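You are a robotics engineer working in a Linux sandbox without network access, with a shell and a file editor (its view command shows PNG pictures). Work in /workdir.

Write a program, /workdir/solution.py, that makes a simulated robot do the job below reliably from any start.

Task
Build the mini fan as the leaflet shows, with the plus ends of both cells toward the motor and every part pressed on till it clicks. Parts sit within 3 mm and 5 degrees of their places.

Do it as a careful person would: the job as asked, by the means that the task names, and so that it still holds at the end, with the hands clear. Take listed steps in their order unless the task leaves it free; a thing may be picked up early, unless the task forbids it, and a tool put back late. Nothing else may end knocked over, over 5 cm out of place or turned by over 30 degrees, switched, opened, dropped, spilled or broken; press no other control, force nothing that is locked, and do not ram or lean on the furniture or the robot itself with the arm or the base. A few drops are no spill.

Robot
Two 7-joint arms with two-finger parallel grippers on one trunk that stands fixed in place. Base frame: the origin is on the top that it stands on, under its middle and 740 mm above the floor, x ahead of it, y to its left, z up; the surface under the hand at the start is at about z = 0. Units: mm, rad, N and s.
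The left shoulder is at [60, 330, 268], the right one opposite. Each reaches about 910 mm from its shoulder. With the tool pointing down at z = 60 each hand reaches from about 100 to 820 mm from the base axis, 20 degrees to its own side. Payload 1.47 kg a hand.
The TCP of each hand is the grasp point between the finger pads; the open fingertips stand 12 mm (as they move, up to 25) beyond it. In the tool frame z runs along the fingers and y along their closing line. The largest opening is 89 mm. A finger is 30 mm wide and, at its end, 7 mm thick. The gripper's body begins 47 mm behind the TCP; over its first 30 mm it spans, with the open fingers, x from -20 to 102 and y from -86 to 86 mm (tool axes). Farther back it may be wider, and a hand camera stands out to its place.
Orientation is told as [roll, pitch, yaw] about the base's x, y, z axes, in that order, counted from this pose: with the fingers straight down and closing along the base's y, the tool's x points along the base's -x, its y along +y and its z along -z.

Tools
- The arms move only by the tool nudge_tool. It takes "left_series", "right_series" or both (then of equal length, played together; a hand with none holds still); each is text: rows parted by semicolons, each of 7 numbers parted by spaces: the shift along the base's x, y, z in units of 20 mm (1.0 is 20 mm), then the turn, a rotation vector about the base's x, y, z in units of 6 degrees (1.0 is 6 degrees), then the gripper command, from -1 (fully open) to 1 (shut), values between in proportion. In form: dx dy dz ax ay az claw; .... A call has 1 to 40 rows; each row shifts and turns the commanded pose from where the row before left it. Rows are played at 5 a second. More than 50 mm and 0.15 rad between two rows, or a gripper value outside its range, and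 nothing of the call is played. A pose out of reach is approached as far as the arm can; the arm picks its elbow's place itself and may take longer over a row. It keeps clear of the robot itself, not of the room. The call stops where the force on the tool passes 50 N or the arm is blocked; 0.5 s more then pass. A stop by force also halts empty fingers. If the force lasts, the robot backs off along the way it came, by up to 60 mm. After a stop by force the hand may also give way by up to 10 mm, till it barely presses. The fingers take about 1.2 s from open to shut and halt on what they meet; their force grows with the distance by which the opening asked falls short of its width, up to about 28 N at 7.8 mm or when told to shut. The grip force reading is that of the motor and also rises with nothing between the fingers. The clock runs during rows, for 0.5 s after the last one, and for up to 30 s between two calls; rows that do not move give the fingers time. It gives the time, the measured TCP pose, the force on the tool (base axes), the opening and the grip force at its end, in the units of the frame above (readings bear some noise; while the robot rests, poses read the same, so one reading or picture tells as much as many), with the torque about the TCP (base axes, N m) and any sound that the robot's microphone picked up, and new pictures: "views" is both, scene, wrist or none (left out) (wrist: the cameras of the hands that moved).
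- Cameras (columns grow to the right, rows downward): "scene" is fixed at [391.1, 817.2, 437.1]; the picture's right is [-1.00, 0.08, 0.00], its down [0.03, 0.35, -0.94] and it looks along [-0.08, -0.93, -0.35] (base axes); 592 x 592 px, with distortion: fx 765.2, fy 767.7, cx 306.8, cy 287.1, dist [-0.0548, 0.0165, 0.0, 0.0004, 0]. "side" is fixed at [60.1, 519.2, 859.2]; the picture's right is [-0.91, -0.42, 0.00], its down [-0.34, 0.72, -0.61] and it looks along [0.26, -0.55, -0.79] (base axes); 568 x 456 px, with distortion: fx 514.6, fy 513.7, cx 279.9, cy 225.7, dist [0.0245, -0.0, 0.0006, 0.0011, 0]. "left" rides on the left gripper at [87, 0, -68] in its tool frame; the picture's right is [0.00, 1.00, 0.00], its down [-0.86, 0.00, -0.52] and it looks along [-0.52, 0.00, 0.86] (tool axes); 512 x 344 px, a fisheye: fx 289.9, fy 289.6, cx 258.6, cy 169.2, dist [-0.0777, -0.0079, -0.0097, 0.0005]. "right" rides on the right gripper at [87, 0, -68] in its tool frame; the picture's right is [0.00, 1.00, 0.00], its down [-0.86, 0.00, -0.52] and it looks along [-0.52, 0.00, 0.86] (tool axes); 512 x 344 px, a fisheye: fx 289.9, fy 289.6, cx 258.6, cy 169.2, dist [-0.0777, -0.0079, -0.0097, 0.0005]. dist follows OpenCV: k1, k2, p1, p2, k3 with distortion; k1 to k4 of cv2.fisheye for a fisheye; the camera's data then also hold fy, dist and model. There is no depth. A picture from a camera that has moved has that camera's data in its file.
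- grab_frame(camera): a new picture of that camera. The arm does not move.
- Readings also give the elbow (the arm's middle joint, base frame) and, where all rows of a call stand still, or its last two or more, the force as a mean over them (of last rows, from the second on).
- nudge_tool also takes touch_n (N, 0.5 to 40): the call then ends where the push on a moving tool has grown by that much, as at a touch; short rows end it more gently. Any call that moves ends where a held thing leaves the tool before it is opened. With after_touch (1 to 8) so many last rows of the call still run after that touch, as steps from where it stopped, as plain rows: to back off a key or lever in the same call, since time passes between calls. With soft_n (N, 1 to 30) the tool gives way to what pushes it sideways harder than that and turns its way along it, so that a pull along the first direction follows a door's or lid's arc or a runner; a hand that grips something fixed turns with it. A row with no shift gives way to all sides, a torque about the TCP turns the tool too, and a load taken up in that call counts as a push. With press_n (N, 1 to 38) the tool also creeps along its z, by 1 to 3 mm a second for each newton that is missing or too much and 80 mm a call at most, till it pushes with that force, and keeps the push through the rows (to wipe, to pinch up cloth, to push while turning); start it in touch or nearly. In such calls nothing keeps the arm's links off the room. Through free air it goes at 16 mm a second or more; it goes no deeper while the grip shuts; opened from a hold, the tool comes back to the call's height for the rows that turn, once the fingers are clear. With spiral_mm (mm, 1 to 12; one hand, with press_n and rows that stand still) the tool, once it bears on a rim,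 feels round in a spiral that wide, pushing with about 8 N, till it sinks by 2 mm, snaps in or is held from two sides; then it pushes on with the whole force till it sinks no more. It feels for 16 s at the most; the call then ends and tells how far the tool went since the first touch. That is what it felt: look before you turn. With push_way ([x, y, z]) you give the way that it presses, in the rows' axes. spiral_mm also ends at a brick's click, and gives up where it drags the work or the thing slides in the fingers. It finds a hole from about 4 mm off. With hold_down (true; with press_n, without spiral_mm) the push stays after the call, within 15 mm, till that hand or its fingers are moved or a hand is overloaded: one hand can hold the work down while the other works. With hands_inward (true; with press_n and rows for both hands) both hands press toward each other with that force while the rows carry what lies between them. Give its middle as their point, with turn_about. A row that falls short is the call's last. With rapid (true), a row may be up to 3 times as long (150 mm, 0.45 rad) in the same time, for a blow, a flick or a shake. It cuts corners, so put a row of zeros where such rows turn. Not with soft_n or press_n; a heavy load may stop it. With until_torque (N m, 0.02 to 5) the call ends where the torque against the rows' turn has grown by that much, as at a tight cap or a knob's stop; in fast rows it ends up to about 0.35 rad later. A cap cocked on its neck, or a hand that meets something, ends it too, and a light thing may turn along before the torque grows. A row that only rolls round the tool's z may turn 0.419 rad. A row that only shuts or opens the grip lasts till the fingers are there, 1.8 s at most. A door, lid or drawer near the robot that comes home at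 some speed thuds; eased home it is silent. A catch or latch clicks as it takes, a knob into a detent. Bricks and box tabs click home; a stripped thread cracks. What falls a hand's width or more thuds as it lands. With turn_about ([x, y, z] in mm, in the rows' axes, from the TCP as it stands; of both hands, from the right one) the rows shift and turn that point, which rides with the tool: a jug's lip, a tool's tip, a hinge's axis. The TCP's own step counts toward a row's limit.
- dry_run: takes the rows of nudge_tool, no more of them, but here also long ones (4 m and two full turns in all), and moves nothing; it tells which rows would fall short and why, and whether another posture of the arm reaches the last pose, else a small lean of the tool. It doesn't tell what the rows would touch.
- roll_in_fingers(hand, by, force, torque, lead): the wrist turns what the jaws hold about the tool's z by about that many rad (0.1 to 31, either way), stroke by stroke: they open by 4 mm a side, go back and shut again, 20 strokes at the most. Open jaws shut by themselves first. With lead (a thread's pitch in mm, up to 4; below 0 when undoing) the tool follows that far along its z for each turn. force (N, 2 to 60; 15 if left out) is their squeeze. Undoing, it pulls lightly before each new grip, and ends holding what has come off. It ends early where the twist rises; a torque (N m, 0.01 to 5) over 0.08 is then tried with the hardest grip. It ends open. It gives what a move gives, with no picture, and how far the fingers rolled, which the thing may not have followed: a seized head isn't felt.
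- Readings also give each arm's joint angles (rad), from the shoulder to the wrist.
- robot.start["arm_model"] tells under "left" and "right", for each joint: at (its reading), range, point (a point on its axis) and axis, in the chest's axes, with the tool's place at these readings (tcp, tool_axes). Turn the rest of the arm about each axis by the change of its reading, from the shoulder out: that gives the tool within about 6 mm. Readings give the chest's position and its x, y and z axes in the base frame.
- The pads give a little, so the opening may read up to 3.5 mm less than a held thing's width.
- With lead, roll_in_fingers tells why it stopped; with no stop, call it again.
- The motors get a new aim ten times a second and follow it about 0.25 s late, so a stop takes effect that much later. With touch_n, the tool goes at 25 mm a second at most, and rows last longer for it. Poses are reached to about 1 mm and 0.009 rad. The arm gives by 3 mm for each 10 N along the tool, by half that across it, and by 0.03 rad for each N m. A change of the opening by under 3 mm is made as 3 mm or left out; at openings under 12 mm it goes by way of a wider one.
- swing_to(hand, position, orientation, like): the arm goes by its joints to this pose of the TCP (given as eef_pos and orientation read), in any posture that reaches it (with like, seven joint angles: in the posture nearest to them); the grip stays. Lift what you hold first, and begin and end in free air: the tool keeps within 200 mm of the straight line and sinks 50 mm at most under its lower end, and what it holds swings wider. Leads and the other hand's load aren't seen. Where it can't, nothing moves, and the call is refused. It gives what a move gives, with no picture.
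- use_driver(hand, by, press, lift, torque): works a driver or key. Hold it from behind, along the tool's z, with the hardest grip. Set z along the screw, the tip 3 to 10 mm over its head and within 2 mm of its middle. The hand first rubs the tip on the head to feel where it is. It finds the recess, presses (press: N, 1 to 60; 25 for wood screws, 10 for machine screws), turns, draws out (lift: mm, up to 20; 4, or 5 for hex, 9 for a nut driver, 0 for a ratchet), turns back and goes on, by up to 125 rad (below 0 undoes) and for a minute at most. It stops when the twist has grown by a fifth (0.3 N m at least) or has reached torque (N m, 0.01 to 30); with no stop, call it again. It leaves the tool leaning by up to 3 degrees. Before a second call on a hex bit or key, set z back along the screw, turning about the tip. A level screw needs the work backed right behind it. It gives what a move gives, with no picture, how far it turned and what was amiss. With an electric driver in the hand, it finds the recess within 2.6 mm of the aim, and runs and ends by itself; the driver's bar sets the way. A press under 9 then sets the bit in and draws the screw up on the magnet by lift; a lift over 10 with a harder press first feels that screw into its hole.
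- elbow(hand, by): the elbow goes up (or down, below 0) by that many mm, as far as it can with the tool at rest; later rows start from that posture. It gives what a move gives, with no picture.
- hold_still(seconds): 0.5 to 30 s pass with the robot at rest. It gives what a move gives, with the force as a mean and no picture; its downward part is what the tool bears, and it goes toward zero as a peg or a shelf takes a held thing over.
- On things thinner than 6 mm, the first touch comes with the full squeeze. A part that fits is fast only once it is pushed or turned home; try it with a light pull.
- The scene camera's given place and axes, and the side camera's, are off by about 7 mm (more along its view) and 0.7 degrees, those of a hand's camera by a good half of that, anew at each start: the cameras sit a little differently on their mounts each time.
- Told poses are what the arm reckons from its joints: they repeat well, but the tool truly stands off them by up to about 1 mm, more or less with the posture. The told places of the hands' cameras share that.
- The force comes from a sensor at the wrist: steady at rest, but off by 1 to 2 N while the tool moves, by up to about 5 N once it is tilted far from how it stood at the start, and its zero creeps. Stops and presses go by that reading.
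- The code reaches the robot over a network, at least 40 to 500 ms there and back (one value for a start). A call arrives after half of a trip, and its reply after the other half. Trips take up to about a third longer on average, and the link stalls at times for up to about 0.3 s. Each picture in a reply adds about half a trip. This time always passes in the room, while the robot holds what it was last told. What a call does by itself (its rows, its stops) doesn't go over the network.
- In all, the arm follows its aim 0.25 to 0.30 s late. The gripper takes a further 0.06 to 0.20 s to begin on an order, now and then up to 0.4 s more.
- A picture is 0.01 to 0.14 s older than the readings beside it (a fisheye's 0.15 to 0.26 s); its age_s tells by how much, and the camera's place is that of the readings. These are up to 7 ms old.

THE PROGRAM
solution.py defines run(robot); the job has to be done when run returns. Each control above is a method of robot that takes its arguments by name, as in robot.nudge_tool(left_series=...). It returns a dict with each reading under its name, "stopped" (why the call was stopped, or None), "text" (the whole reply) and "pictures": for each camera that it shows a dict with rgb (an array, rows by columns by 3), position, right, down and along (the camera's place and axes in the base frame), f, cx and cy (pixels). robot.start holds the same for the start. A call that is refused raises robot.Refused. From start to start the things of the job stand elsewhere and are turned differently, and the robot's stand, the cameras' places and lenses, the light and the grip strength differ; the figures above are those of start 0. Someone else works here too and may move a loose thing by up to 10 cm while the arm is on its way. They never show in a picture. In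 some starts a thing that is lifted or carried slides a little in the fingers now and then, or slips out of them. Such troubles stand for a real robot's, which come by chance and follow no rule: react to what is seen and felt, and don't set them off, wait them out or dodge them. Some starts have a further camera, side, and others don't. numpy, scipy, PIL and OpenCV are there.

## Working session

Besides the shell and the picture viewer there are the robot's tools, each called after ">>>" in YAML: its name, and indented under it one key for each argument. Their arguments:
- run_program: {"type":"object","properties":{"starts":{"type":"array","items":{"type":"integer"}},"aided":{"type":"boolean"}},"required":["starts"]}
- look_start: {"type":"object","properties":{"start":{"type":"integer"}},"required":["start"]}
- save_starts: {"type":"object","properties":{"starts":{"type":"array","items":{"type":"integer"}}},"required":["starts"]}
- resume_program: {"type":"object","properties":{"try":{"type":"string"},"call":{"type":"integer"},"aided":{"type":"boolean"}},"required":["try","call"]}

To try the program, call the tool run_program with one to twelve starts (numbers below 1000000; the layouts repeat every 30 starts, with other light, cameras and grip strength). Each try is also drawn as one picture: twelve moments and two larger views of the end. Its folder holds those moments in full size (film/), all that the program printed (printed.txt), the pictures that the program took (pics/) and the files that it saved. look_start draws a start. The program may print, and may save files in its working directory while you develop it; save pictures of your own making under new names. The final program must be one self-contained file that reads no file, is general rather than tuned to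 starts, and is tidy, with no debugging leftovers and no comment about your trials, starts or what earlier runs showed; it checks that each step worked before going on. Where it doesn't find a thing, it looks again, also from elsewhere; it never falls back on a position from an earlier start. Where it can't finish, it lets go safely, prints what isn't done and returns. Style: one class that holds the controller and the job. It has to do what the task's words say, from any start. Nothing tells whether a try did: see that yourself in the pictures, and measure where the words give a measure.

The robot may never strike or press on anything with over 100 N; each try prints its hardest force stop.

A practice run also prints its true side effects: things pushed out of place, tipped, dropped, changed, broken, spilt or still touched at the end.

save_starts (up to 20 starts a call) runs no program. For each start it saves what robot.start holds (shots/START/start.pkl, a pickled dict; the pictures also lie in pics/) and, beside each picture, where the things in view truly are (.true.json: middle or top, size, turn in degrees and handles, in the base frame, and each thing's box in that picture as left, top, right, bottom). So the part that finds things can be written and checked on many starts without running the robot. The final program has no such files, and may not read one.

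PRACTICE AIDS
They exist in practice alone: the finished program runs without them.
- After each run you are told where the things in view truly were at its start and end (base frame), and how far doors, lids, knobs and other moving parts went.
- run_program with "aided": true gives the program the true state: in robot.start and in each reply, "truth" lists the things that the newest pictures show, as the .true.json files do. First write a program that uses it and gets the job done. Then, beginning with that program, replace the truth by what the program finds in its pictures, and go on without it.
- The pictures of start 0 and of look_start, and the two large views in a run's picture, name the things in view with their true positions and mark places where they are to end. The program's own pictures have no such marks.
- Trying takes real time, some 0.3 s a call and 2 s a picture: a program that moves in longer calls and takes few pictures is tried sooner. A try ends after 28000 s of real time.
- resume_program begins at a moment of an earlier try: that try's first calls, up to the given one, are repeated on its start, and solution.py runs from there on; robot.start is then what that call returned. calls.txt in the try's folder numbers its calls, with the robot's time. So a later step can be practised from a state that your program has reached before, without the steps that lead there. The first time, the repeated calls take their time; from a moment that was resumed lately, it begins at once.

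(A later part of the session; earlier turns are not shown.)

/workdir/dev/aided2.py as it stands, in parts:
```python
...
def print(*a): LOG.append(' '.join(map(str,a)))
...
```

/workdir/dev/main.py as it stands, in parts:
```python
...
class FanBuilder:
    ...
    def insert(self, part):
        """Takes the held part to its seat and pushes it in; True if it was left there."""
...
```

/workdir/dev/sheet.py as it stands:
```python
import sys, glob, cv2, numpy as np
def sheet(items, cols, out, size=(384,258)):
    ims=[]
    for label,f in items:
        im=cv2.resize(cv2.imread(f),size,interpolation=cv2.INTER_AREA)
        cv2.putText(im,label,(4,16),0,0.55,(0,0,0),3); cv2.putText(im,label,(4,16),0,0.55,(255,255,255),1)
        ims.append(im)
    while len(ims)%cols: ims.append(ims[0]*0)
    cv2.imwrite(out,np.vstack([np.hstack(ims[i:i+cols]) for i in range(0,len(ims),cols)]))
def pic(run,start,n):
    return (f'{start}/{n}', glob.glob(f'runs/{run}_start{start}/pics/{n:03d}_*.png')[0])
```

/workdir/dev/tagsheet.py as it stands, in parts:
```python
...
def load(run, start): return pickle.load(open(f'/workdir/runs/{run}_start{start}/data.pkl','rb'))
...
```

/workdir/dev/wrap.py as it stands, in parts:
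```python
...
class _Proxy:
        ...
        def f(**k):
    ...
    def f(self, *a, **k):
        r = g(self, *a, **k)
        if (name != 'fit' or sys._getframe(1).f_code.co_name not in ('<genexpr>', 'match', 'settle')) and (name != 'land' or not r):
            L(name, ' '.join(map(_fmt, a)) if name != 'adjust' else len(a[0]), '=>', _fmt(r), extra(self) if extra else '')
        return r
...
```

```bash
cd /workdir && for s in 179 17 18 20 21 23 25; do echo "$s: $(grep -E '^[0-9.]+ +(pick |set_down|turn_over|insert|land|FORCED|!!.*left the tool)' runs/069_start$s/log.txt | sed -E 's/^[0-9.]+ +//; s/^pick motor(~[0-9]+).* => (True|False).* (True|False|EMPTY)$/pick\1 \2 \3/; s/^FORCED.*/DROP/; s/^!! ([a-z_]+).*/SLIP(\1)/; s/^land.*/blocked/; s/ motor~15//; s/ +=> None//; s/True/T/g; s/False/F/g' | tr '\n' ';')"; done; cp dev/main.py solution.py && cp dev/main.py dev/main_v070.py && python -m py_compile solution.py
```

```text
179: pick~15 T T;DROP;insert => F ;pick~18 T F;DROP;set_down ;pick~18 T T;SLIP(nudge_tool);set_down ;turn_over ;pick~18 T F;set_down ;pick~18 T T;SLIP(nudge_tool);set_down ;turn_over ;pick~15 T T;insert => T ;
17: pick~15 T T;DROP;insert => F ;pick~15 T F;set_down ;pick~15 T T;DROP;insert => F ;pick~15 T T;insert => T ;
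18: pick~15 T T;DROP;insert => F ;pick~15 T T;DROP;insert => F ;pick~15 T T;insert => T ;
20: pick~15 T T;DROP;insert => F ;pick~15 T T;DROP;insert => F ;pick~15 T F;set_down ;pick~15 T T;insert => T ;
21: pick~15 T T;DROP;insert => F ;pick~15 T T;DROP;insert => F ;pick~15 T F;set_down ;pick~15 T T;insert => T ;
23: pick~15 T T;DROP;insert => F ;pick~18 T T;DROP;set_down ;turn_over ;pick~15 T T;insert => T ;
25: pick~15 T T;DROP;insert => F ;pick~15 T T;DROP;insert => F ;pick~15 T T;insert => T ;
```

>>> run_program:
  starts: [184,185,186,187,188,189,190,191,192,193,194,195]

```text
start 184: the program ran to its end; ended at 636 s after 499 calls; force stops 0; side effects: none; picture: runs/070_start184/film.png
truly, at the start (base frame, mm): fan motor middle [230.0, -195.0, 42.0], turned -90.0 degrees; guard dish middle [235.0, -270.0, 31.0], turned -90.0 degrees; fan propeller middle [320.0, -190.0, 41.0], turned -90.0 degrees; guard cage middle [335.0, -270.0, 36.0], turned -90.0 degrees; blue cell middle [215.0, 180.0, 32.0], turned -90.0 degrees; blue cell middle [265.0, 180.0, 32.0], turned -90.0 degrees; battery cover middle [370.0, 180.0, 35.0], turned -90.0 degrees; mini fan leaflet middle [568.0, -94.0, 133.0], turned -87.0 degrees; fan stick middle [308.0, -5.0, 38.0], turned -90.0 degrees; mini fan board middle [300.0, -25.0, 21.0], turned -90.0 degrees
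truly, at the end (base frame, mm): fan motor middle [302.0, -86.0, 45.0], turned -91.0 degrees; guard dish middle [302.0, -86.0, 47.0], turned -90.0 degrees; fan propeller middle [302.0, -86.0, 61.0], turned -90.0 degrees; guard cage middle [302.0, -86.0, 60.0], turned -90.0 degrees; blue cell middle [310.0, 2.0, 44.0], turned -90.0 degrees; blue cell middle [310.0, 58.0, 44.0], turned -90.0 degrees; battery cover middle [310.0, 30.0, 45.0], turned -90.0 degrees
The fan is built: all seven parts have clicked.

start 185: the program ran to its end; ended at 513 s after 468 calls; force stops 0; side effects: none; picture: runs/070_start185/film.png
truly, at the start (base frame, mm): fan motor middle [280.0, -195.0, 42.0], turned -90.0 degrees; guard dish middle [285.0, -270.0, 31.0], turned -90.0 degrees; fan propeller middle [370.0, -190.0, 41.0], turned -90.0 degrees; guard cage middle [385.0, -270.0, 36.0], turned -90.0 degrees; blue cell middle [265.0, 180.0, 32.0], turned -90.0 degrees; blue cell middle [315.0, 180.0, 32.0], turned -90.0 degrees; battery cover middle [420.0, 180.0, 35.0], turned -90.0 degrees; fan stick middle [358.0, -5.0, 38.0], turned -90.0 degrees; mini fan board middle [350.0, -25.0, 21.0], turned -90.0 degrees; mini fan leaflet middle [626.0, -18.0, 133.0], turned -90.0 degrees
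truly, at the end (base frame, mm): fan motor middle [353.0, -87.0, 45.0], turned -90.0 degrees; guard dish middle [353.0, -87.0, 47.0], turned -89.0 degrees; fan propeller middle [353.0, -87.0, 61.0], turned -90.0 degrees; guard cage middle [353.0, -87.0, 60.0], turned -90.0 degrees; blue cell middle [360.0, 57.0, 45.0], turned -90.0 degrees; blue cell middle [360.0, 1.0, 45.0], turned -90.0 degrees; battery cover middle [360.0, 29.0, 45.0], turned -90.0 degrees
The fan is built: all seven parts have clicked.

start 186: the program ran to its end; ended at 492 s after 443 calls; force stops 0; side effects: none; picture: runs/070_start186/film.png
truly, at the start (base frame, mm): fan motor middle [280.0, -145.0, 42.0], turned -90.0 degrees; guard dish middle [285.0, -220.0, 31.0], turned -90.0 degrees; fan propeller middle [370.0, -140.0, 41.0], turned -90.0 degrees; guard cage middle [385.0, -220.0, 36.0], turned -90.0 degrees; blue cell middle [265.0, 230.0, 32.0], turned -90.0 degrees; blue cell middle [315.0, 230.0, 32.0], turned -90.0 degrees; battery cover middle [420.0, 230.0, 35.0], turned -90.0 degrees; mini fan leaflet middle [615.0, 11.0, 133.0], turned -92.0 degrees; fan stick middle [357.0, 45.0, 38.0], turned -90.0 degrees; mini fan board middle [350.0, 25.0, 21.0], turned -90.0 degrees
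truly, at the end (base frame, mm): fan motor middle [352.0, -37.0, 45.0], turned -90.0 degrees; guard dish middle [352.0, -37.0, 47.0], turned -91.0 degrees; fan propeller middle [352.0, -37.0, 61.0], turned -90.0 degrees; guard cage middle [352.0, -37.0, 60.0], turned -90.0 degrees; blue cell middle [360.0, 51.0, 45.0], turned -90.0 degrees; blue cell middle [360.0, 107.0, 45.0], turned -90.0 degrees; battery cover middle [360.0, 79.0, 45.0], turned -90.0 degrees
The fan is built: all seven parts have clicked.

start 187: the program ran to its end; ended at 544 s after 506 calls; force stops 0; side effects: none; picture: runs/070_start187/film.png
truly, at the start (base frame, mm): fan motor middle [280.0, -145.0, 42.0], turned -90.0 degrees; guard dish middle [285.0, -220.0, 31.0], turned -90.0 degrees; fan propeller middle [370.0, -140.0, 41.0], turned -90.0 degrees; guard cage middle [385.0, -220.0, 36.0], turned -90.0 degrees; blue cell middle [265.0, 230.0, 32.0], turned -90.0 degrees; blue cell middle [315.0, 230.0, 32.0], turned -90.0 degrees; battery cover middle [420.0, 230.0, 35.0], turned -90.0 degrees; fan stick middle [357.0, 45.0, 38.0], turned -90.0 degrees; mini fan board middle [350.0, 25.0, 21.0], turned -90.0 degrees; mini fan leaflet middle [630.0, 54.0, 133.0], turned -88.0 degrees
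truly, at the end (base frame, mm): fan motor middle [353.0, -36.0, 45.0], turned -90.0 degrees; guard dish middle [353.0, -36.0, 47.0], turned -90.0 degrees; fan propeller middle [353.0, -36.0, 61.0], turned -90.0 degrees; guard cage middle [353.0, -36.0, 60.0], turned -91.0 degrees; blue cell middle [361.0, 108.0, 45.0], turned -90.0 degrees; blue cell middle [361.0, 52.0, 44.0], turned -89.0 degrees; battery cover middle [361.0, 80.0, 45.0], turned -90.0 degrees
The fan is built: all seven parts have clicked.

start 188: the program ran to its end; ended at 615 s after 503 calls; force stops 0; side effects: none; picture: runs/070_start188/film.png
truly, at the start (base frame, mm): fan motor middle [230.0, -95.0, 42.0], turned -90.0 degrees; guard dish middle [235.0, -170.0, 31.0], turned -90.0 degrees; fan propeller middle [320.0, -90.0, 41.0], turned -90.0 degrees; guard cage middle [335.0, -170.0, 36.0], turned -90.0 degrees; blue cell middle [215.0, 280.0, 32.0], turned -90.0 degrees; blue cell middle [265.0, 280.0, 32.0], turned -90.0 degrees; battery cover middle [370.0, 280.0, 35.0], turned -90.0 degrees; mini fan leaflet middle [581.0, 119.0, 133.0], turned -90.0 degrees; fan stick middle [307.0, 95.0, 38.0], turned -90.0 degrees; mini fan board middle [300.0, 75.0, 21.0], turned -90.0 degrees
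truly, at the end (base frame, mm): fan motor middle [302.0, 14.0, 45.0], turned -90.0 degrees; guard dish middle [302.0, 14.0, 47.0], turned -90.0 degrees; fan propeller middle [302.0, 14.0, 61.0], turned -92.0 degrees; guard cage middle [302.0, 14.0, 60.0], turned -90.0 degrees; blue cell middle [310.0, 102.0, 45.0], turned -90.0 degrees; battery cover middle [310.0, 130.0, 45.0], turned -90.0 degrees
The fan is built: all seven parts have clicked.

start 189: the program ran to its end; ended at 542 s after 490 calls; force stops 0; side effects: none; picture: runs/070_start189/film.png
truly, at the start (base frame, mm): fan motor middle [280.0, -145.0, 42.0], turned -90.0 degrees; guard dish middle [285.0, -220.0, 31.0], turned -90.0 degrees; fan propeller middle [370.0, -140.0, 41.0], turned -90.0 degrees; guard cage middle [385.0, -220.0, 36.0], turned -90.0 degrees; blue cell middle [265.0, 230.0, 32.0], turned -90.0 degrees; blue cell middle [315.0, 230.0, 32.0], turned -90.0 degrees; battery cover middle [420.0, 230.0, 35.0], turned -90.0 degrees; fan stick middle [357.0, 45.0, 38.0], turned -90.0 degrees; mini fan leaflet middle [628.0, 94.0, 133.0], turned -91.0 degrees; mini fan board middle [350.0, 25.0, 21.0], turned -90.0 degrees
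truly, at the end (base frame, mm): fan motor middle [353.0, -36.0, 45.0], turned -90.0 degrees; guard dish middle [353.0, -36.0, 47.0], turned -90.0 degrees; fan propeller middle [353.0, -36.0, 61.0], turned -89.0 degrees; guard cage middle [353.0, -36.0, 60.0], turned -90.0 degrees; blue cell middle [361.0, 52.0, 45.0], turned -91.0 degrees; blue cell middle [361.0, 108.0, 44.0], turned -90.0 degrees; battery cover middle [361.0, 80.0, 45.0], turned -90.0 degrees
The fan is built: all seven parts have clicked.

start 190: the program ran to its end; ended at 546 s after 468 calls; force stops 0; side effects: none; picture: runs/070_start190/film.png
truly, at the start (base frame, mm): fan motor middle [280.0, -195.0, 42.0], turned -90.0 degrees; guard dish middle [285.0, -270.0, 31.0], turned -90.0 degrees; fan propeller middle [370.0, -190.0, 41.0], turned -90.0 degrees; guard cage middle [385.0, -270.0, 36.0], turned -90.0 degrees; blue cell middle [265.0, 180.0, 32.0], turned -90.0 degrees; blue cell middle [315.0, 180.0, 32.0], turned -90.0 degrees; battery cover middle [420.0, 180.0, 35.0], turned -90.0 degrees; mini fan leaflet middle [618.0, -61.0, 133.0], turned -88.0 degrees; fan stick middle [358.0, -5.0, 38.0], turned -90.0 degrees; mini fan board middle [350.0, -25.0, 21.0], turned -90.0 degrees
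truly, at the end (base frame, mm): fan motor middle [353.0, -86.0, 45.0], turned -90.0 degrees; guard dish middle [353.0, -86.0, 47.0], turned -90.0 degrees; fan propeller middle [353.0, -86.0, 61.0], turned -90.0 degrees; guard cage middle [353.0, -86.0, 60.0], turned -90.0 degrees; blue cell middle [361.0, 58.0, 45.0], turned -90.0 degrees; blue cell middle [361.0, 2.0, 44.0], turned -90.0 degrees; battery cover middle [361.0, 30.0, 45.0], turned -90.0 degrees
The fan is built: all seven parts have clicked.

start 191: the program ran to its end; ended at 654 s after 516 calls; force stops 0; side effects: none; picture: runs/070_start191/film.png
truly, at the start (base frame, mm): fan motor middle [280.0, -145.0, 42.0], turned -90.0 degrees; guard dish middle [285.0, -220.0, 31.0], turned -90.0 degrees; fan propeller middle [370.0, -140.0, 41.0], turned -90.0 degrees; guard cage middle [385.0, -220.0, 36.0], turned -90.0 degrees; blue cell middle [265.0, 230.0, 32.0], turned -90.0 degrees; blue cell middle [315.0, 230.0, 32.0], turned -90.0 degrees; battery cover middle [420.0, 230.0, 35.0], turned -90.0 degrees; fan stick middle [357.0, 45.0, 38.0], turned -90.0 degrees; mini fan board middle [350.0, 25.0, 21.0], turned -90.0 degrees; mini fan leaflet middle [613.0, 21.0, 133.0], turned -91.0 degrees
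truly, at the end (base frame, mm): fan motor middle [352.0, -37.0, 45.0], turned -90.0 degrees; guard dish middle [352.0, -37.0, 47.0], turned -91.0 degrees; fan propeller middle [352.0, -37.0, 61.0], turned -91.0 degrees; guard cage middle [352.0, -37.0, 60.0], turned -91.0 degrees; blue cell middle [360.0, 51.0, 45.0], turned -90.0 degrees; blue cell middle [360.0, 107.0, 45.0], turned -90.0 degrees; battery cover middle [360.0, 79.0, 45.0], turned -90.0 degrees
The fan is built: all seven parts have clicked.

start 192: the program ran to its end; ended at 580 s after 436 calls; force stops 0; side effects: none; picture: runs/070_start192/film.png
truly, at the start (base frame, mm): fan motor middle [280.0, -145.0, 42.0], turned -90.0 degrees; guard dish middle [285.0, -220.0, 31.0], turned -90.0 degrees; fan propeller middle [370.0, -140.0, 41.0], turned -90.0 degrees; guard cage middle [385.0, -220.0, 36.0], turned -90.0 degrees; blue cell middle [265.0, 230.0, 32.0], turned -90.0 degrees; blue cell middle [315.0, 230.0, 32.0], turned -90.0 degrees; battery cover middle [420.0, 230.0, 35.0], turned -90.0 degrees; fan stick middle [357.0, 45.0, 38.0], turned -90.0 degrees; mini fan board middle [350.0, 25.0, 21.0], turned -90.0 degrees; mini fan leaflet middle [625.0, 76.0, 133.0], turned -89.0 degrees
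truly, at the end (base frame, mm): fan motor middle [352.0, -37.0, 45.0], turned -91.0 degrees; guard dish middle [352.0, -37.0, 47.0], turned -92.0 degrees; fan propeller middle [352.0, -37.0, 61.0], turned -90.0 degrees; guard cage middle [352.0, -37.0, 60.0], turned -90.0 degrees; blue cell middle [359.0, 107.0, 44.0], turned -90.0 degrees; blue cell middle [359.0, 51.0, 45.0], turned -90.0 degrees; battery cover middle [359.0, 79.0, 45.0], turned -90.0 degrees
The fan is built: all seven parts have clicked.

start 193: the program ran to its end; ended at 576 s after 482 calls; force stops 0; side effects: none; picture: runs/070_start193/film.png
truly, at the start (base frame, mm): fan motor middle [230.0, -145.0, 42.0], turned -90.0 degrees; guard dish middle [235.0, -220.0, 31.0], turned -90.0 degrees; fan propeller middle [320.0, -140.0, 41.0], turned -90.0 degrees; guard cage middle [335.0, -220.0, 36.0], turned -90.0 degrees; blue cell middle [215.0, 230.0, 32.0], turned -90.0 degrees; blue cell middle [265.0, 230.0, 32.0], turned -90.0 degrees; battery cover middle [370.0, 230.0, 35.0], turned -90.0 degrees; mini fan leaflet middle [571.0, 36.0, 133.0], turned -89.0 degrees; fan stick middle [307.0, 45.0, 38.0], turned -90.0 degrees; mini fan board middle [300.0, 25.0, 21.0], turned -90.0 degrees
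truly, at the end (base frame, mm): fan motor middle [302.0, -38.0, 45.0], turned -90.0 degrees; guard dish middle [302.0, -38.0, 47.0], turned -91.0 degrees; fan propeller middle [302.0, -38.0, 61.0], turned -89.0 degrees; guard cage middle [302.0, -38.0, 60.0], turned -89.0 degrees; blue cell middle [310.0, 50.0, 44.0], turned -90.0 degrees; blue cell middle [309.0, 106.0, 44.0], turned -91.0 degrees; battery cover middle [310.0, 78.0, 45.0], turned -90.0 degrees
The fan is built: all seven parts have clicked.

start 194: the program ran to its end; ended at 629 s after 437 calls; force stops 0; side effects: none; picture: runs/070_start194/film.png
truly, at the start (base frame, mm): fan motor middle [280.0, -145.0, 42.0], turned -90.0 degrees; guard dish middle [285.0, -220.0, 31.0], turned -90.0 degrees; fan propeller middle [370.0, -140.0, 41.0], turned -90.0 degrees; guard cage middle [385.0, -220.0, 36.0], turned -90.0 degrees; blue cell middle [265.0, 230.0, 32.0], turned -90.0 degrees; blue cell middle [315.0, 230.0, 32.0], turned -90.0 degrees; battery cover middle [420.0, 230.0, 35.0], turned -90.0 degrees; fan stick middle [357.0, 45.0, 38.0], turned -90.0 degrees; mini fan board middle [350.0, 25.0, 21.0], turned -90.0 degrees; mini fan leaflet middle [619.0, 40.0, 133.0], turned -91.0 degrees
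truly, at the end (base frame, mm): fan motor middle [352.0, -36.0, 45.0], turned -90.0 degrees; guard dish middle [352.0, -36.0, 47.0], turned -90.0 degrees; fan propeller middle [352.0, -36.0, 61.0], turned -90.0 degrees; guard cage middle [352.0, -36.0, 60.0], turned -90.0 degrees; blue cell middle [360.0, 52.0, 44.0], turned -91.0 degrees; blue cell middle [360.0, 108.0, 45.0], turned -90.0 degrees; battery cover middle [360.0, 80.0, 45.0], turned -90.0 degrees
The fan is built: all seven parts have clicked.

start 195: the program ran to its end; ended at 588 s after 492 calls; force stops 0; side effects: none; picture: runs/070_start195/film.png
truly, at the start (base frame, mm): fan motor middle [230.0, -95.0, 42.0], turned -90.0 degrees; guard dish middle [235.0, -170.0, 31.0], turned -90.0 degrees; fan propeller middle [320.0, -90.0, 41.0], turned -90.0 degrees; guard cage middle [335.0, -170.0, 36.0], turned -90.0 degrees; blue cell middle [215.0, 280.0, 32.0], turned -90.0 degrees; blue cell middle [265.0, 280.0, 32.0], turned -90.0 degrees; battery cover middle [370.0, 280.0, 35.0], turned -90.0 degrees; mini fan leaflet middle [566.0, 85.0, 133.0], turned -89.0 degrees; fan stick middle [307.0, 95.0, 38.0], turned -90.0 degrees; mini fan board middle [300.0, 75.0, 21.0], turned -90.0 degrees
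truly, at the end (base frame, mm): fan motor middle [302.0, 14.0, 45.0], turned -90.0 degrees; guard dish middle [302.0, 14.0, 47.0], turned -90.0 degrees; fan propeller middle [302.0, 14.0, 61.0], turned -91.0 degrees; guard cage middle [302.0, 14.0, 60.0], turned -90.0 degrees; blue cell middle [309.0, 158.0, 45.0], turned -89.0 degrees; blue cell middle [309.0, 102.0, 45.0], turned -90.0 degrees; battery cover middle [309.0, 130.0, 45.0], turned -90.0 degrees
The fan is built: all seven parts have clicked.
```

```bash
cd /workdir && cat > dev/retry.py <<'EOF'
# lists the pictures round each extra overview of a run
import sys, glob, json, os
sys.path.insert(0,'dev')
from sheet import *
items=[]
for d in sorted(glob.glob(f'runs/{sys.argv[1]}_start*')):
    s=d.split('start')[1]; fs=sorted(f for f in glob.glob(d+'/pics/*.png'))[16:]
    js=[json.load(open(f[:-4]+'.json')) for f in fs]; hand=[f[:-4].split('_')[-1] for f in fs]
    extra=[k for k in range(1,len(fs)-1) if js[k]['position'][2]>330 and hand[k]==hand[k-1]]
    print(s,len(fs)+16,[os.path.basename(fs[k])[:3] for k in extra])
    for k in extra: items+=[(f'{s}/{os.path.basename(fs[j])[:3]}',fs[j]) for j in (k-2,k-1,k,k+1)]
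if items: sheet(items,8,'m1.png',(232,156))
EOF
python dev/retry.py 070
```

```text
184 76 ['183', '437']
185 75 ['375', '441']
186 70 ['389']
187 81 ['130', '323', '457']
188 77 ['201', '435']
189 72 ['408']
190 74 ['185']
191 81 ['135', '214', '464']
192 72 ['436']
193 76 ['389', '412']
194 70 ['385']
195 74 ['425']
```

View /workdir/m1.png

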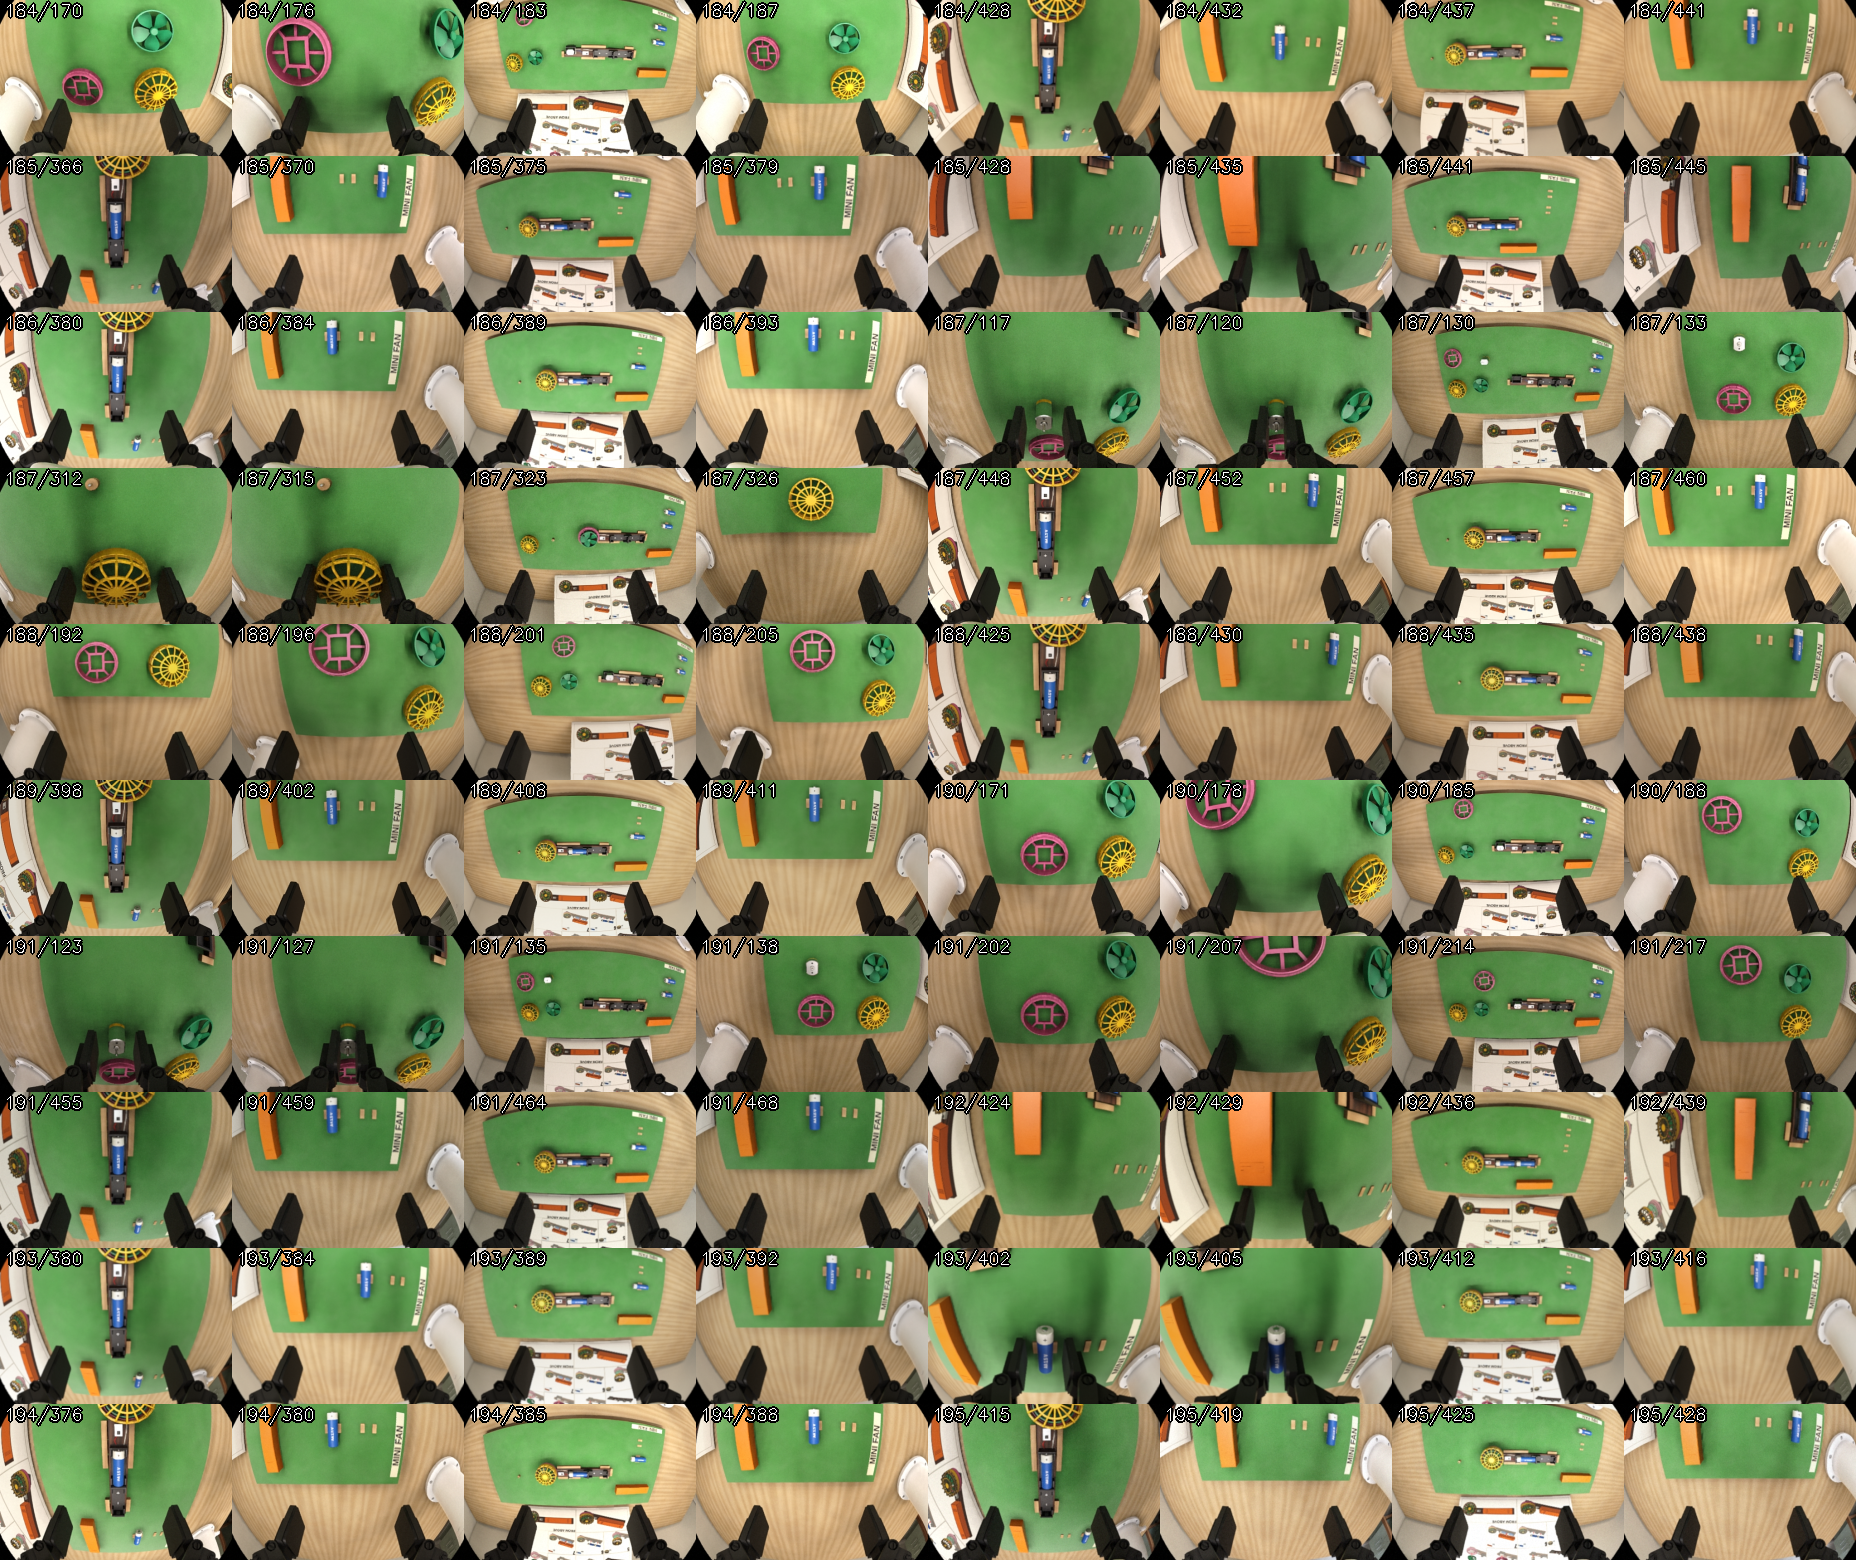

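>>> run_program:
  starts: [196,197,198,199,200,201,202,203,204,205,206,207]

```text
start 196: the program ran to its end; ended at 598 s after 463 calls; force stops 0; side effects: none; picture: runs/071_start196/film.png
truly, at the start (base frame, mm): fan motor middle [280.0, -145.0, 42.0], turned -90.0 degrees; guard dish middle [285.0, -220.0, 31.0], turned -90.0 degrees; fan propeller middle [370.0, -140.0, 41.0], turned -90.0 degrees; guard cage middle [385.0, -220.0, 36.0], turned -90.0 degrees; blue cell middle [265.0, 230.0, 32.0], turned -90.0 degrees; blue cell middle [315.0, 230.0, 32.0], turned -90.0 degrees; battery cover middle [420.0, 230.0, 35.0], turned -90.0 degrees; fan stick middle [357.0, 45.0, 38.0], turned -90.0 degrees; mini fan board middle [350.0, 25.0, 21.0], turned -90.0 degrees; mini fan leaflet middle [620.0, 63.0, 133.0], turned -91.0 degrees
truly, at the end (base frame, mm): fan motor middle [353.0, -38.0, 45.0], turned -90.0 degrees; guard dish middle [353.0, -38.0, 47.0], turned -90.0 degrees; fan propeller middle [353.0, -38.0, 61.0], turned -90.0 degrees; guard cage middle [353.0, -38.0, 60.0], turned -90.0 degrees; blue cell middle [360.0, 51.0, 44.0], turned -90.0 degrees; blue cell middle [360.0, 107.0, 45.0], turned -90.0 degrees; battery cover middle [360.0, 79.0, 45.0], turned -90.0 degrees
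The fan is built: all seven parts have clicked.

start 197: the program ran to its end; ended at 567 s after 494 calls; force stops 0; side effects: none; picture: runs/071_start197/film.png
truly, at the start (base frame, mm): fan motor middle [280.0, -145.0, 42.0], turned -90.0 degrees; guard dish middle [285.0, -220.0, 31.0], turned -90.0 degrees; fan propeller middle [370.0, -140.0, 41.0], turned -90.0 degrees; guard cage middle [385.0, -220.0, 36.0], turned -90.0 degrees; blue cell middle [265.0, 230.0, 32.0], turned -90.0 degrees; blue cell middle [315.0, 230.0, 32.0], turned -90.0 degrees; battery cover middle [420.0, 230.0, 35.0], turned -90.0 degrees; fan stick middle [357.0, 45.0, 38.0], turned -90.0 degrees; mini fan board middle [350.0, 25.0, 21.0], turned -90.0 degrees; mini fan leaflet middle [631.0, 62.0, 133.0], turned -91.0 degrees
truly, at the end (base frame, mm): fan motor middle [352.0, -37.0, 45.0], turned -90.0 degrees; guard dish middle [352.0, -37.0, 47.0], turned -91.0 degrees; fan propeller middle [352.0, -37.0, 61.0], turned -90.0 degrees; guard cage middle [352.0, -37.0, 60.0], turned -90.0 degrees; blue cell middle [360.0, 107.0, 45.0], turned -90.0 degrees; blue cell middle [360.0, 51.0, 44.0], turned -90.0 degrees; battery cover middle [360.0, 79.0, 45.0], turned -90.0 degrees
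The fan is built: all seven parts have clicked.

start 198: the program ran to its end; ended at 531 s after 435 calls; force stops 0; side effects: none; picture: runs/071_start198/film.png
truly, at the start (base frame, mm): fan motor middle [280.0, -145.0, 42.0], turned -90.0 degrees; guard dish middle [285.0, -220.0, 31.0], turned -90.0 degrees; fan propeller middle [370.0, -140.0, 41.0], turned -90.0 degrees; guard cage middle [385.0, -220.0, 36.0], turned -90.0 degrees; blue cell middle [265.0, 230.0, 32.0], turned -90.0 degrees; blue cell middle [315.0, 230.0, 32.0], turned -90.0 degrees; battery cover middle [420.0, 230.0, 35.0], turned -90.0 degrees; fan stick middle [357.0, 45.0, 38.0], turned -90.0 degrees; mini fan board middle [350.0, 25.0, 21.0], turned -90.0 degrees; mini fan leaflet middle [617.0, 49.0, 133.0], turned -91.0 degrees
truly, at the end (base frame, mm): fan motor middle [353.0, -37.0, 45.0], turned -91.0 degrees; guard dish middle [353.0, -37.0, 47.0], turned -91.0 degrees; fan propeller middle [353.0, -37.0, 61.0], turned -90.0 degrees; guard cage middle [353.0, -37.0, 60.0], turned -90.0 degrees; blue cell middle [360.0, 51.0, 44.0], turned -90.0 degrees; blue cell middle [360.0, 107.0, 44.0], turned -90.0 degrees; battery cover middle [360.0, 79.0, 45.0], turned -90.0 degrees
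The fan is built: all seven parts have clicked.

start 199: the program ran to its end; ended at 562 s after 450 calls; force stops 0; side effects: none; picture: runs/071_start199/film.png
truly, at the start (base frame, mm): fan motor middle [280.0, -145.0, 42.0], turned -90.0 degrees; guard dish middle [285.0, -220.0, 31.0], turned -90.0 degrees; fan propeller middle [370.0, -140.0, 41.0], turned -90.0 degrees; guard cage middle [385.0, -220.0, 36.0], turned -90.0 degrees; blue cell middle [265.0, 230.0, 32.0], turned -90.0 degrees; blue cell middle [315.0, 230.0, 32.0], turned -90.0 degrees; battery cover middle [420.0, 230.0, 35.0], turned -90.0 degrees; fan stick middle [357.0, 45.0, 38.0], turned -90.0 degrees; mini fan board middle [350.0, 25.0, 21.0], turned -90.0 degrees; mini fan leaflet middle [615.0, -14.0, 133.0], turned -90.0 degrees
truly, at the end (base frame, mm): fan motor middle [353.0, -36.0, 45.0], turned -90.0 degrees; guard dish middle [353.0, -36.0, 47.0], turned -90.0 degrees; fan propeller middle [353.0, -36.0, 61.0], turned -91.0 degrees; guard cage middle [353.0, -36.0, 60.0], turned -90.0 degrees; blue cell middle [361.0, 108.0, 44.0], turned -90.0 degrees; blue cell middle [361.0, 52.0, 45.0], turned -90.0 degrees; battery cover middle [361.0, 80.0, 45.0], turned -90.0 degrees
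The fan is built: all seven parts have clicked.

start 200: the program ran to its end; ended at 596 s after 472 calls; force stops 0; side effects: none; picture: runs/071_start200/film.png
truly, at the start (base frame, mm): fan motor middle [280.0, -145.0, 42.0], turned -90.0 degrees; guard dish middle [285.0, -220.0, 31.0], turned -90.0 degrees; fan propeller middle [370.0, -140.0, 41.0], turned -90.0 degrees; guard cage middle [385.0, -220.0, 36.0], turned -90.0 degrees; blue cell middle [265.0, 230.0, 32.0], turned -90.0 degrees; blue cell middle [315.0, 230.0, 32.0], turned -90.0 degrees; battery cover middle [420.0, 230.0, 35.0], turned -90.0 degrees; mini fan leaflet middle [619.0, 31.0, 133.0], turned -89.0 degrees; fan stick middle [357.0, 45.0, 38.0], turned -90.0 degrees; mini fan board middle [350.0, 25.0, 21.0], turned -90.0 degrees
truly, at the end (base frame, mm): fan motor middle [352.0, -37.0, 45.0], turned -90.0 degrees; guard dish middle [352.0, -37.0, 47.0], turned -91.0 degrees; fan propeller middle [352.0, -37.0, 61.0], turned -90.0 degrees; guard cage middle [352.0, -37.0, 60.0], turned -89.0 degrees; blue cell middle [360.0, 107.0, 44.0], turned -90.0 degrees; blue cell middle [360.0, 51.0, 45.0], turned -90.0 degrees; battery cover middle [360.0, 79.0, 45.0], turned -90.0 degrees
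The fan is built: all seven parts have clicked.

start 201: the program ran to its end; ended at 619 s after 484 calls; force stops 0; side effects: none; picture: runs/071_start201/film.png
truly, at the start (base frame, mm): fan motor middle [280.0, -45.0, 42.0], turned -90.0 degrees; guard dish middle [285.0, -120.0, 31.0], turned -90.0 degrees; fan propeller middle [370.0, -40.0, 41.0], turned -90.0 degrees; guard cage middle [385.0, -120.0, 36.0], turned -90.0 degrees; blue cell middle [265.0, 330.0, 32.0], turned -90.0 degrees; blue cell middle [315.0, 330.0, 32.0], turned -90.0 degrees; battery cover middle [420.0, 330.0, 35.0], turned -90.0 degrees; mini fan leaflet middle [620.0, 167.0, 133.0], turned -93.0 degrees; fan stick middle [357.0, 145.0, 38.0], turned -90.0 degrees; mini fan board middle [350.0, 125.0, 21.0], turned -90.0 degrees
truly, at the end (base frame, mm): fan motor middle [352.0, 64.0, 45.0], turned -91.0 degrees; guard dish middle [352.0, 64.0, 47.0], turned -91.0 degrees; fan propeller middle [352.0, 64.0, 61.0], turned -90.0 degrees; guard cage middle [352.0, 64.0, 60.0], turned -89.0 degrees; blue cell middle [360.0, 152.0, 45.0], turned -90.0 degrees; blue cell middle [361.0, 208.0, 45.0], turned -90.0 degrees; battery cover middle [360.0, 180.0, 45.0], turned -90.0 degrees
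The fan is built: all seven parts have clicked.

start 202: the program ran to its end; ended at 513 s after 447 calls; force stops 0; side effects: none; picture: runs/071_start202/film.png
truly, at the start (base frame, mm): fan motor middle [280.0, -145.0, 42.0], turned -90.0 degrees; guard dish middle [285.0, -220.0, 31.0], turned -90.0 degrees; fan propeller middle [370.0, -140.0, 41.0], turned -90.0 degrees; guard cage middle [385.0, -220.0, 36.0], turned -90.0 degrees; blue cell middle [265.0, 230.0, 32.0], turned -90.0 degrees; blue cell middle [315.0, 230.0, 32.0], turned -90.0 degrees; battery cover middle [420.0, 230.0, 35.0], turned -90.0 degrees; fan stick middle [357.0, 45.0, 38.0], turned -90.0 degrees; mini fan board middle [350.0, 25.0, 21.0], turned -90.0 degrees; mini fan leaflet middle [623.0, 43.0, 133.0], turned -93.0 degrees
truly, at the end (base frame, mm): fan motor middle [352.0, -37.0, 45.0], turned -91.0 degrees; guard dish middle [352.0, -37.0, 47.0], turned -90.0 degrees; fan propeller middle [352.0, -37.0, 61.0], turned -90.0 degrees; guard cage middle [352.0, -37.0, 60.0], turned -90.0 degrees; blue cell middle [360.0, 51.0, 45.0], turned -91.0 degrees; blue cell middle [361.0, 107.0, 45.0], turned -91.0 degrees; battery cover middle [360.0, 79.0, 45.0], turned -90.0 degrees
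The fan is built: all seven parts have clicked.

start 203: the program ran to its end; ended at 576 s after 491 calls; force stops 0; side effects: none; picture: runs/071_start203/film.png
truly, at the start (base frame, mm): fan motor middle [280.0, -145.0, 42.0], turned -90.0 degrees; guard dish middle [285.0, -220.0, 31.0], turned -90.0 degrees; fan propeller middle [370.0, -140.0, 41.0], turned -90.0 degrees; guard cage middle [385.0, -220.0, 36.0], turned -90.0 degrees; blue cell middle [265.0, 230.0, 32.0], turned -90.0 degrees; blue cell middle [315.0, 230.0, 32.0], turned -90.0 degrees; battery cover middle [420.0, 230.0, 35.0], turned -90.0 degrees; fan stick middle [357.0, 45.0, 38.0], turned -90.0 degrees; mini fan board middle [350.0, 25.0, 21.0], turned -90.0 degrees; mini fan leaflet middle [627.0, 57.0, 133.0], turned -92.0 degrees
truly, at the end (base frame, mm): fan motor middle [353.0, -36.0, 45.0], turned -90.0 degrees; guard dish middle [353.0, -36.0, 47.0], turned -91.0 degrees; fan propeller middle [353.0, -36.0, 61.0], turned -90.0 degrees; guard cage middle [353.0, -36.0, 60.0], turned -91.0 degrees; blue cell middle [361.0, 108.0, 45.0], turned -90.0 degrees; blue cell middle [361.0, 52.0, 44.0], turned -89.0 degrees; battery cover middle [361.0, 80.0, 45.0], turned -90.0 degrees
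The fan is built: all seven parts have clicked.

start 204: the program ran to its end; ended at 708 s after 499 calls; force stops 0; side effects: none; picture: runs/071_start204/film.png
truly, at the start (base frame, mm): fan motor middle [280.0, -45.0, 42.0], turned -90.0 degrees; guard dish middle [285.0, -120.0, 31.0], turned -90.0 degrees; fan propeller middle [370.0, -40.0, 41.0], turned -90.0 degrees; guard cage middle [385.0, -120.0, 36.0], turned -90.0 degrees; blue cell middle [265.0, 330.0, 32.0], turned -90.0 degrees; blue cell middle [315.0, 330.0, 32.0], turned -90.0 degrees; battery cover middle [420.0, 330.0, 35.0], turned -90.0 degrees; mini fan leaflet middle [620.0, 146.0, 133.0], turned -87.0 degrees; fan stick middle [357.0, 145.0, 38.0], turned -90.0 degrees; mini fan board middle [350.0, 125.0, 21.0], turned -90.0 degrees
truly, at the end (base frame, mm): fan motor middle [352.0, 64.0, 45.0], turned -90.0 degrees; guard dish middle [352.0, 64.0, 47.0], turned -91.0 degrees; fan propeller middle [352.0, 64.0, 61.0], turned -89.0 degrees; guard cage middle [352.0, 64.0, 60.0], turned -89.0 degrees; blue cell middle [359.0, 208.0, 44.0], turned -90.0 degrees; blue cell middle [359.0, 152.0, 45.0], turned -90.0 degrees; battery cover middle [359.0, 180.0, 45.0], turned -90.0 degrees
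The fan is built: all seven parts have clicked.

start 205: the program ran to its end; ended at 678 s after 471 calls; force stops 0; side effects: none; picture: runs/071_start205/film.png
truly, at the start (base frame, mm): fan motor middle [280.0, -245.0, 42.0], turned -90.0 degrees; guard dish middle [285.0, -320.0, 31.0], turned -90.0 degrees; fan propeller middle [370.0, -240.0, 41.0], turned -90.0 degrees; guard cage middle [385.0, -320.0, 36.0], turned -90.0 degrees; blue cell middle [265.0, 130.0, 32.0], turned -90.0 degrees; blue cell middle [315.0, 130.0, 32.0], turned -90.0 degrees; battery cover middle [420.0, 130.0, 35.0], turned -90.0 degrees; fan stick middle [357.0, -55.0, 38.0], turned -90.0 degrees; mini fan board middle [350.0, -75.0, 21.0], turned -90.0 degrees; mini fan leaflet middle [617.0, -112.0, 133.0], turned -88.0 degrees
truly, at the end (base frame, mm): fan motor middle [353.0, -136.0, 45.0], turned -90.0 degrees; guard dish middle [353.0, -136.0, 47.0], turned -90.0 degrees; fan propeller middle [353.0, -136.0, 61.0], turned -90.0 degrees; guard cage middle [353.0, -136.0, 60.0], turned -90.0 degrees; blue cell middle [360.0, 8.0, 44.0], turned -90.0 degrees; blue cell middle [360.0, -48.0, 45.0], turned -90.0 degrees; battery cover middle [360.0, -20.0, 45.0], turned -90.0 degrees
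The fan is built: all seven parts have clicked.

start 206: the program ran to its end; ended at 511 s after 455 calls; force stops 0; side effects: none; picture: runs/071_start206/film.png
truly, at the start (base frame, mm): fan motor middle [230.0, -145.0, 42.0], turned -90.0 degrees; guard dish middle [235.0, -220.0, 31.0], turned -90.0 degrees; fan propeller middle [320.0, -140.0, 41.0], turned -90.0 degrees; guard cage middle [335.0, -220.0, 36.0], turned -90.0 degrees; blue cell middle [215.0, 230.0, 32.0], turned -90.0 degrees; blue cell middle [265.0, 230.0, 32.0], turned -90.0 degrees; battery cover middle [370.0, 230.0, 35.0], turned -90.0 degrees; mini fan leaflet middle [581.0, 39.0, 133.0], turned -92.0 degrees; fan stick middle [307.0, 45.0, 38.0], turned -90.0 degrees; mini fan board middle [300.0, 25.0, 21.0], turned -90.0 degrees
truly, at the end (base frame, mm): fan motor middle [303.0, -36.0, 45.0], turned -90.0 degrees; guard dish middle [303.0, -36.0, 47.0], turned -90.0 degrees; fan propeller middle [303.0, -36.0, 61.0], turned -90.0 degrees; guard cage middle [303.0, -36.0, 60.0], turned -90.0 degrees; blue cell middle [311.0, 108.0, 45.0], turned -91.0 degrees; blue cell middle [310.0, 52.0, 45.0], turned -90.0 degrees; battery cover middle [310.0, 80.0, 45.0], turned -90.0 degrees
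The fan is built: all seven parts have clicked.

start 207: the program ran to its end; ended at 542 s after 472 calls; force stops 0; side effects: none; picture: runs/071_start207/film.png
truly, at the start (base frame, mm): fan motor middle [280.0, -145.0, 42.0], turned -90.0 degrees; guard dish middle [285.0, -220.0, 31.0], turned -90.0 degrees; fan propeller middle [370.0, -140.0, 41.0], turned -90.0 degrees; guard cage middle [385.0, -220.0, 36.0], turned -90.0 degrees; blue cell middle [265.0, 230.0, 32.0], turned -90.0 degrees; blue cell middle [315.0, 230.0, 32.0], turned -90.0 degrees; battery cover middle [420.0, 230.0, 35.0], turned -90.0 degrees; fan stick middle [357.0, 45.0, 38.0], turned -90.0 degrees; mini fan board middle [350.0, 25.0, 21.0], turned -90.0 degrees; mini fan leaflet middle [631.0, 6.0, 133.0], turned -89.0 degrees
truly, at the end (base frame, mm): fan motor middle [353.0, -36.0, 45.0], turned -90.0 degrees; guard dish middle [353.0, -36.0, 47.0], turned -90.0 degrees; fan propeller middle [353.0, -36.0, 61.0], turned -90.0 degrees; guard cage middle [353.0, -36.0, 60.0], turned -90.0 degrees; blue cell middle [360.0, 108.0, 44.0], turned -90.0 degrees; blue cell middle [360.0, 52.0, 45.0], turned -90.0 degrees; battery cover middle [360.0, 80.0, 45.0], turned -90.0 degrees
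The fan is built: all seven parts have clicked.
```

```bash
cd /workdir && cmp solution.py dev/main_v070.py && echo same && python dev/retry.py 071; ls runs | tail -15; cat dev/retry.py
```

```text
same
196 71 ['417']
197 74 ['174']
198 68 []
199 69 []
200 70 []
201 73 ['164', '400']
202 68 []
203 72 ['417']
204 73 ['417']
205 70 []
206 70 []
207 76 ['128', '416']
070_start193
070_start194
070_start195
071_start196
071_start197
071_start198
071_start199
071_start200
071_start201
071_start202
071_start203
071_start204
071_start205
071_start206
071_start207
# lists the pictures round each extra overview of a run
import sys, glob, json, os
sys.path.insert(0,'dev')
from sheet import *
items=[]
for d in sorted(glob.glob(f'runs/{sys.argv[1]}_start*')):
    s=d.split('start')[1]; fs=sorted(f for f in glob.glob(d+'/pics/*.png'))[16:]
    js=[json.load(open(f[:-4]+'.json')) for f in fs]; hand=[f[:-4].split('_')[-1] for f in fs]
    extra=[k for k in range(1,len(fs)-1) if js[k]['position'][2]>330 and hand[k]==hand[k-1]]
    print(s,len(fs)+16,[os.path.basename(fs[k])[:3] for k in extra])
    for k in extra: items+=[(f'{s}/{os.path.basename(fs[j])[:3]}',fs[j]) for j in (k-2,k-1,k,k+1)]
if items: sheet(items,8,'m1.png',(232,156))
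```

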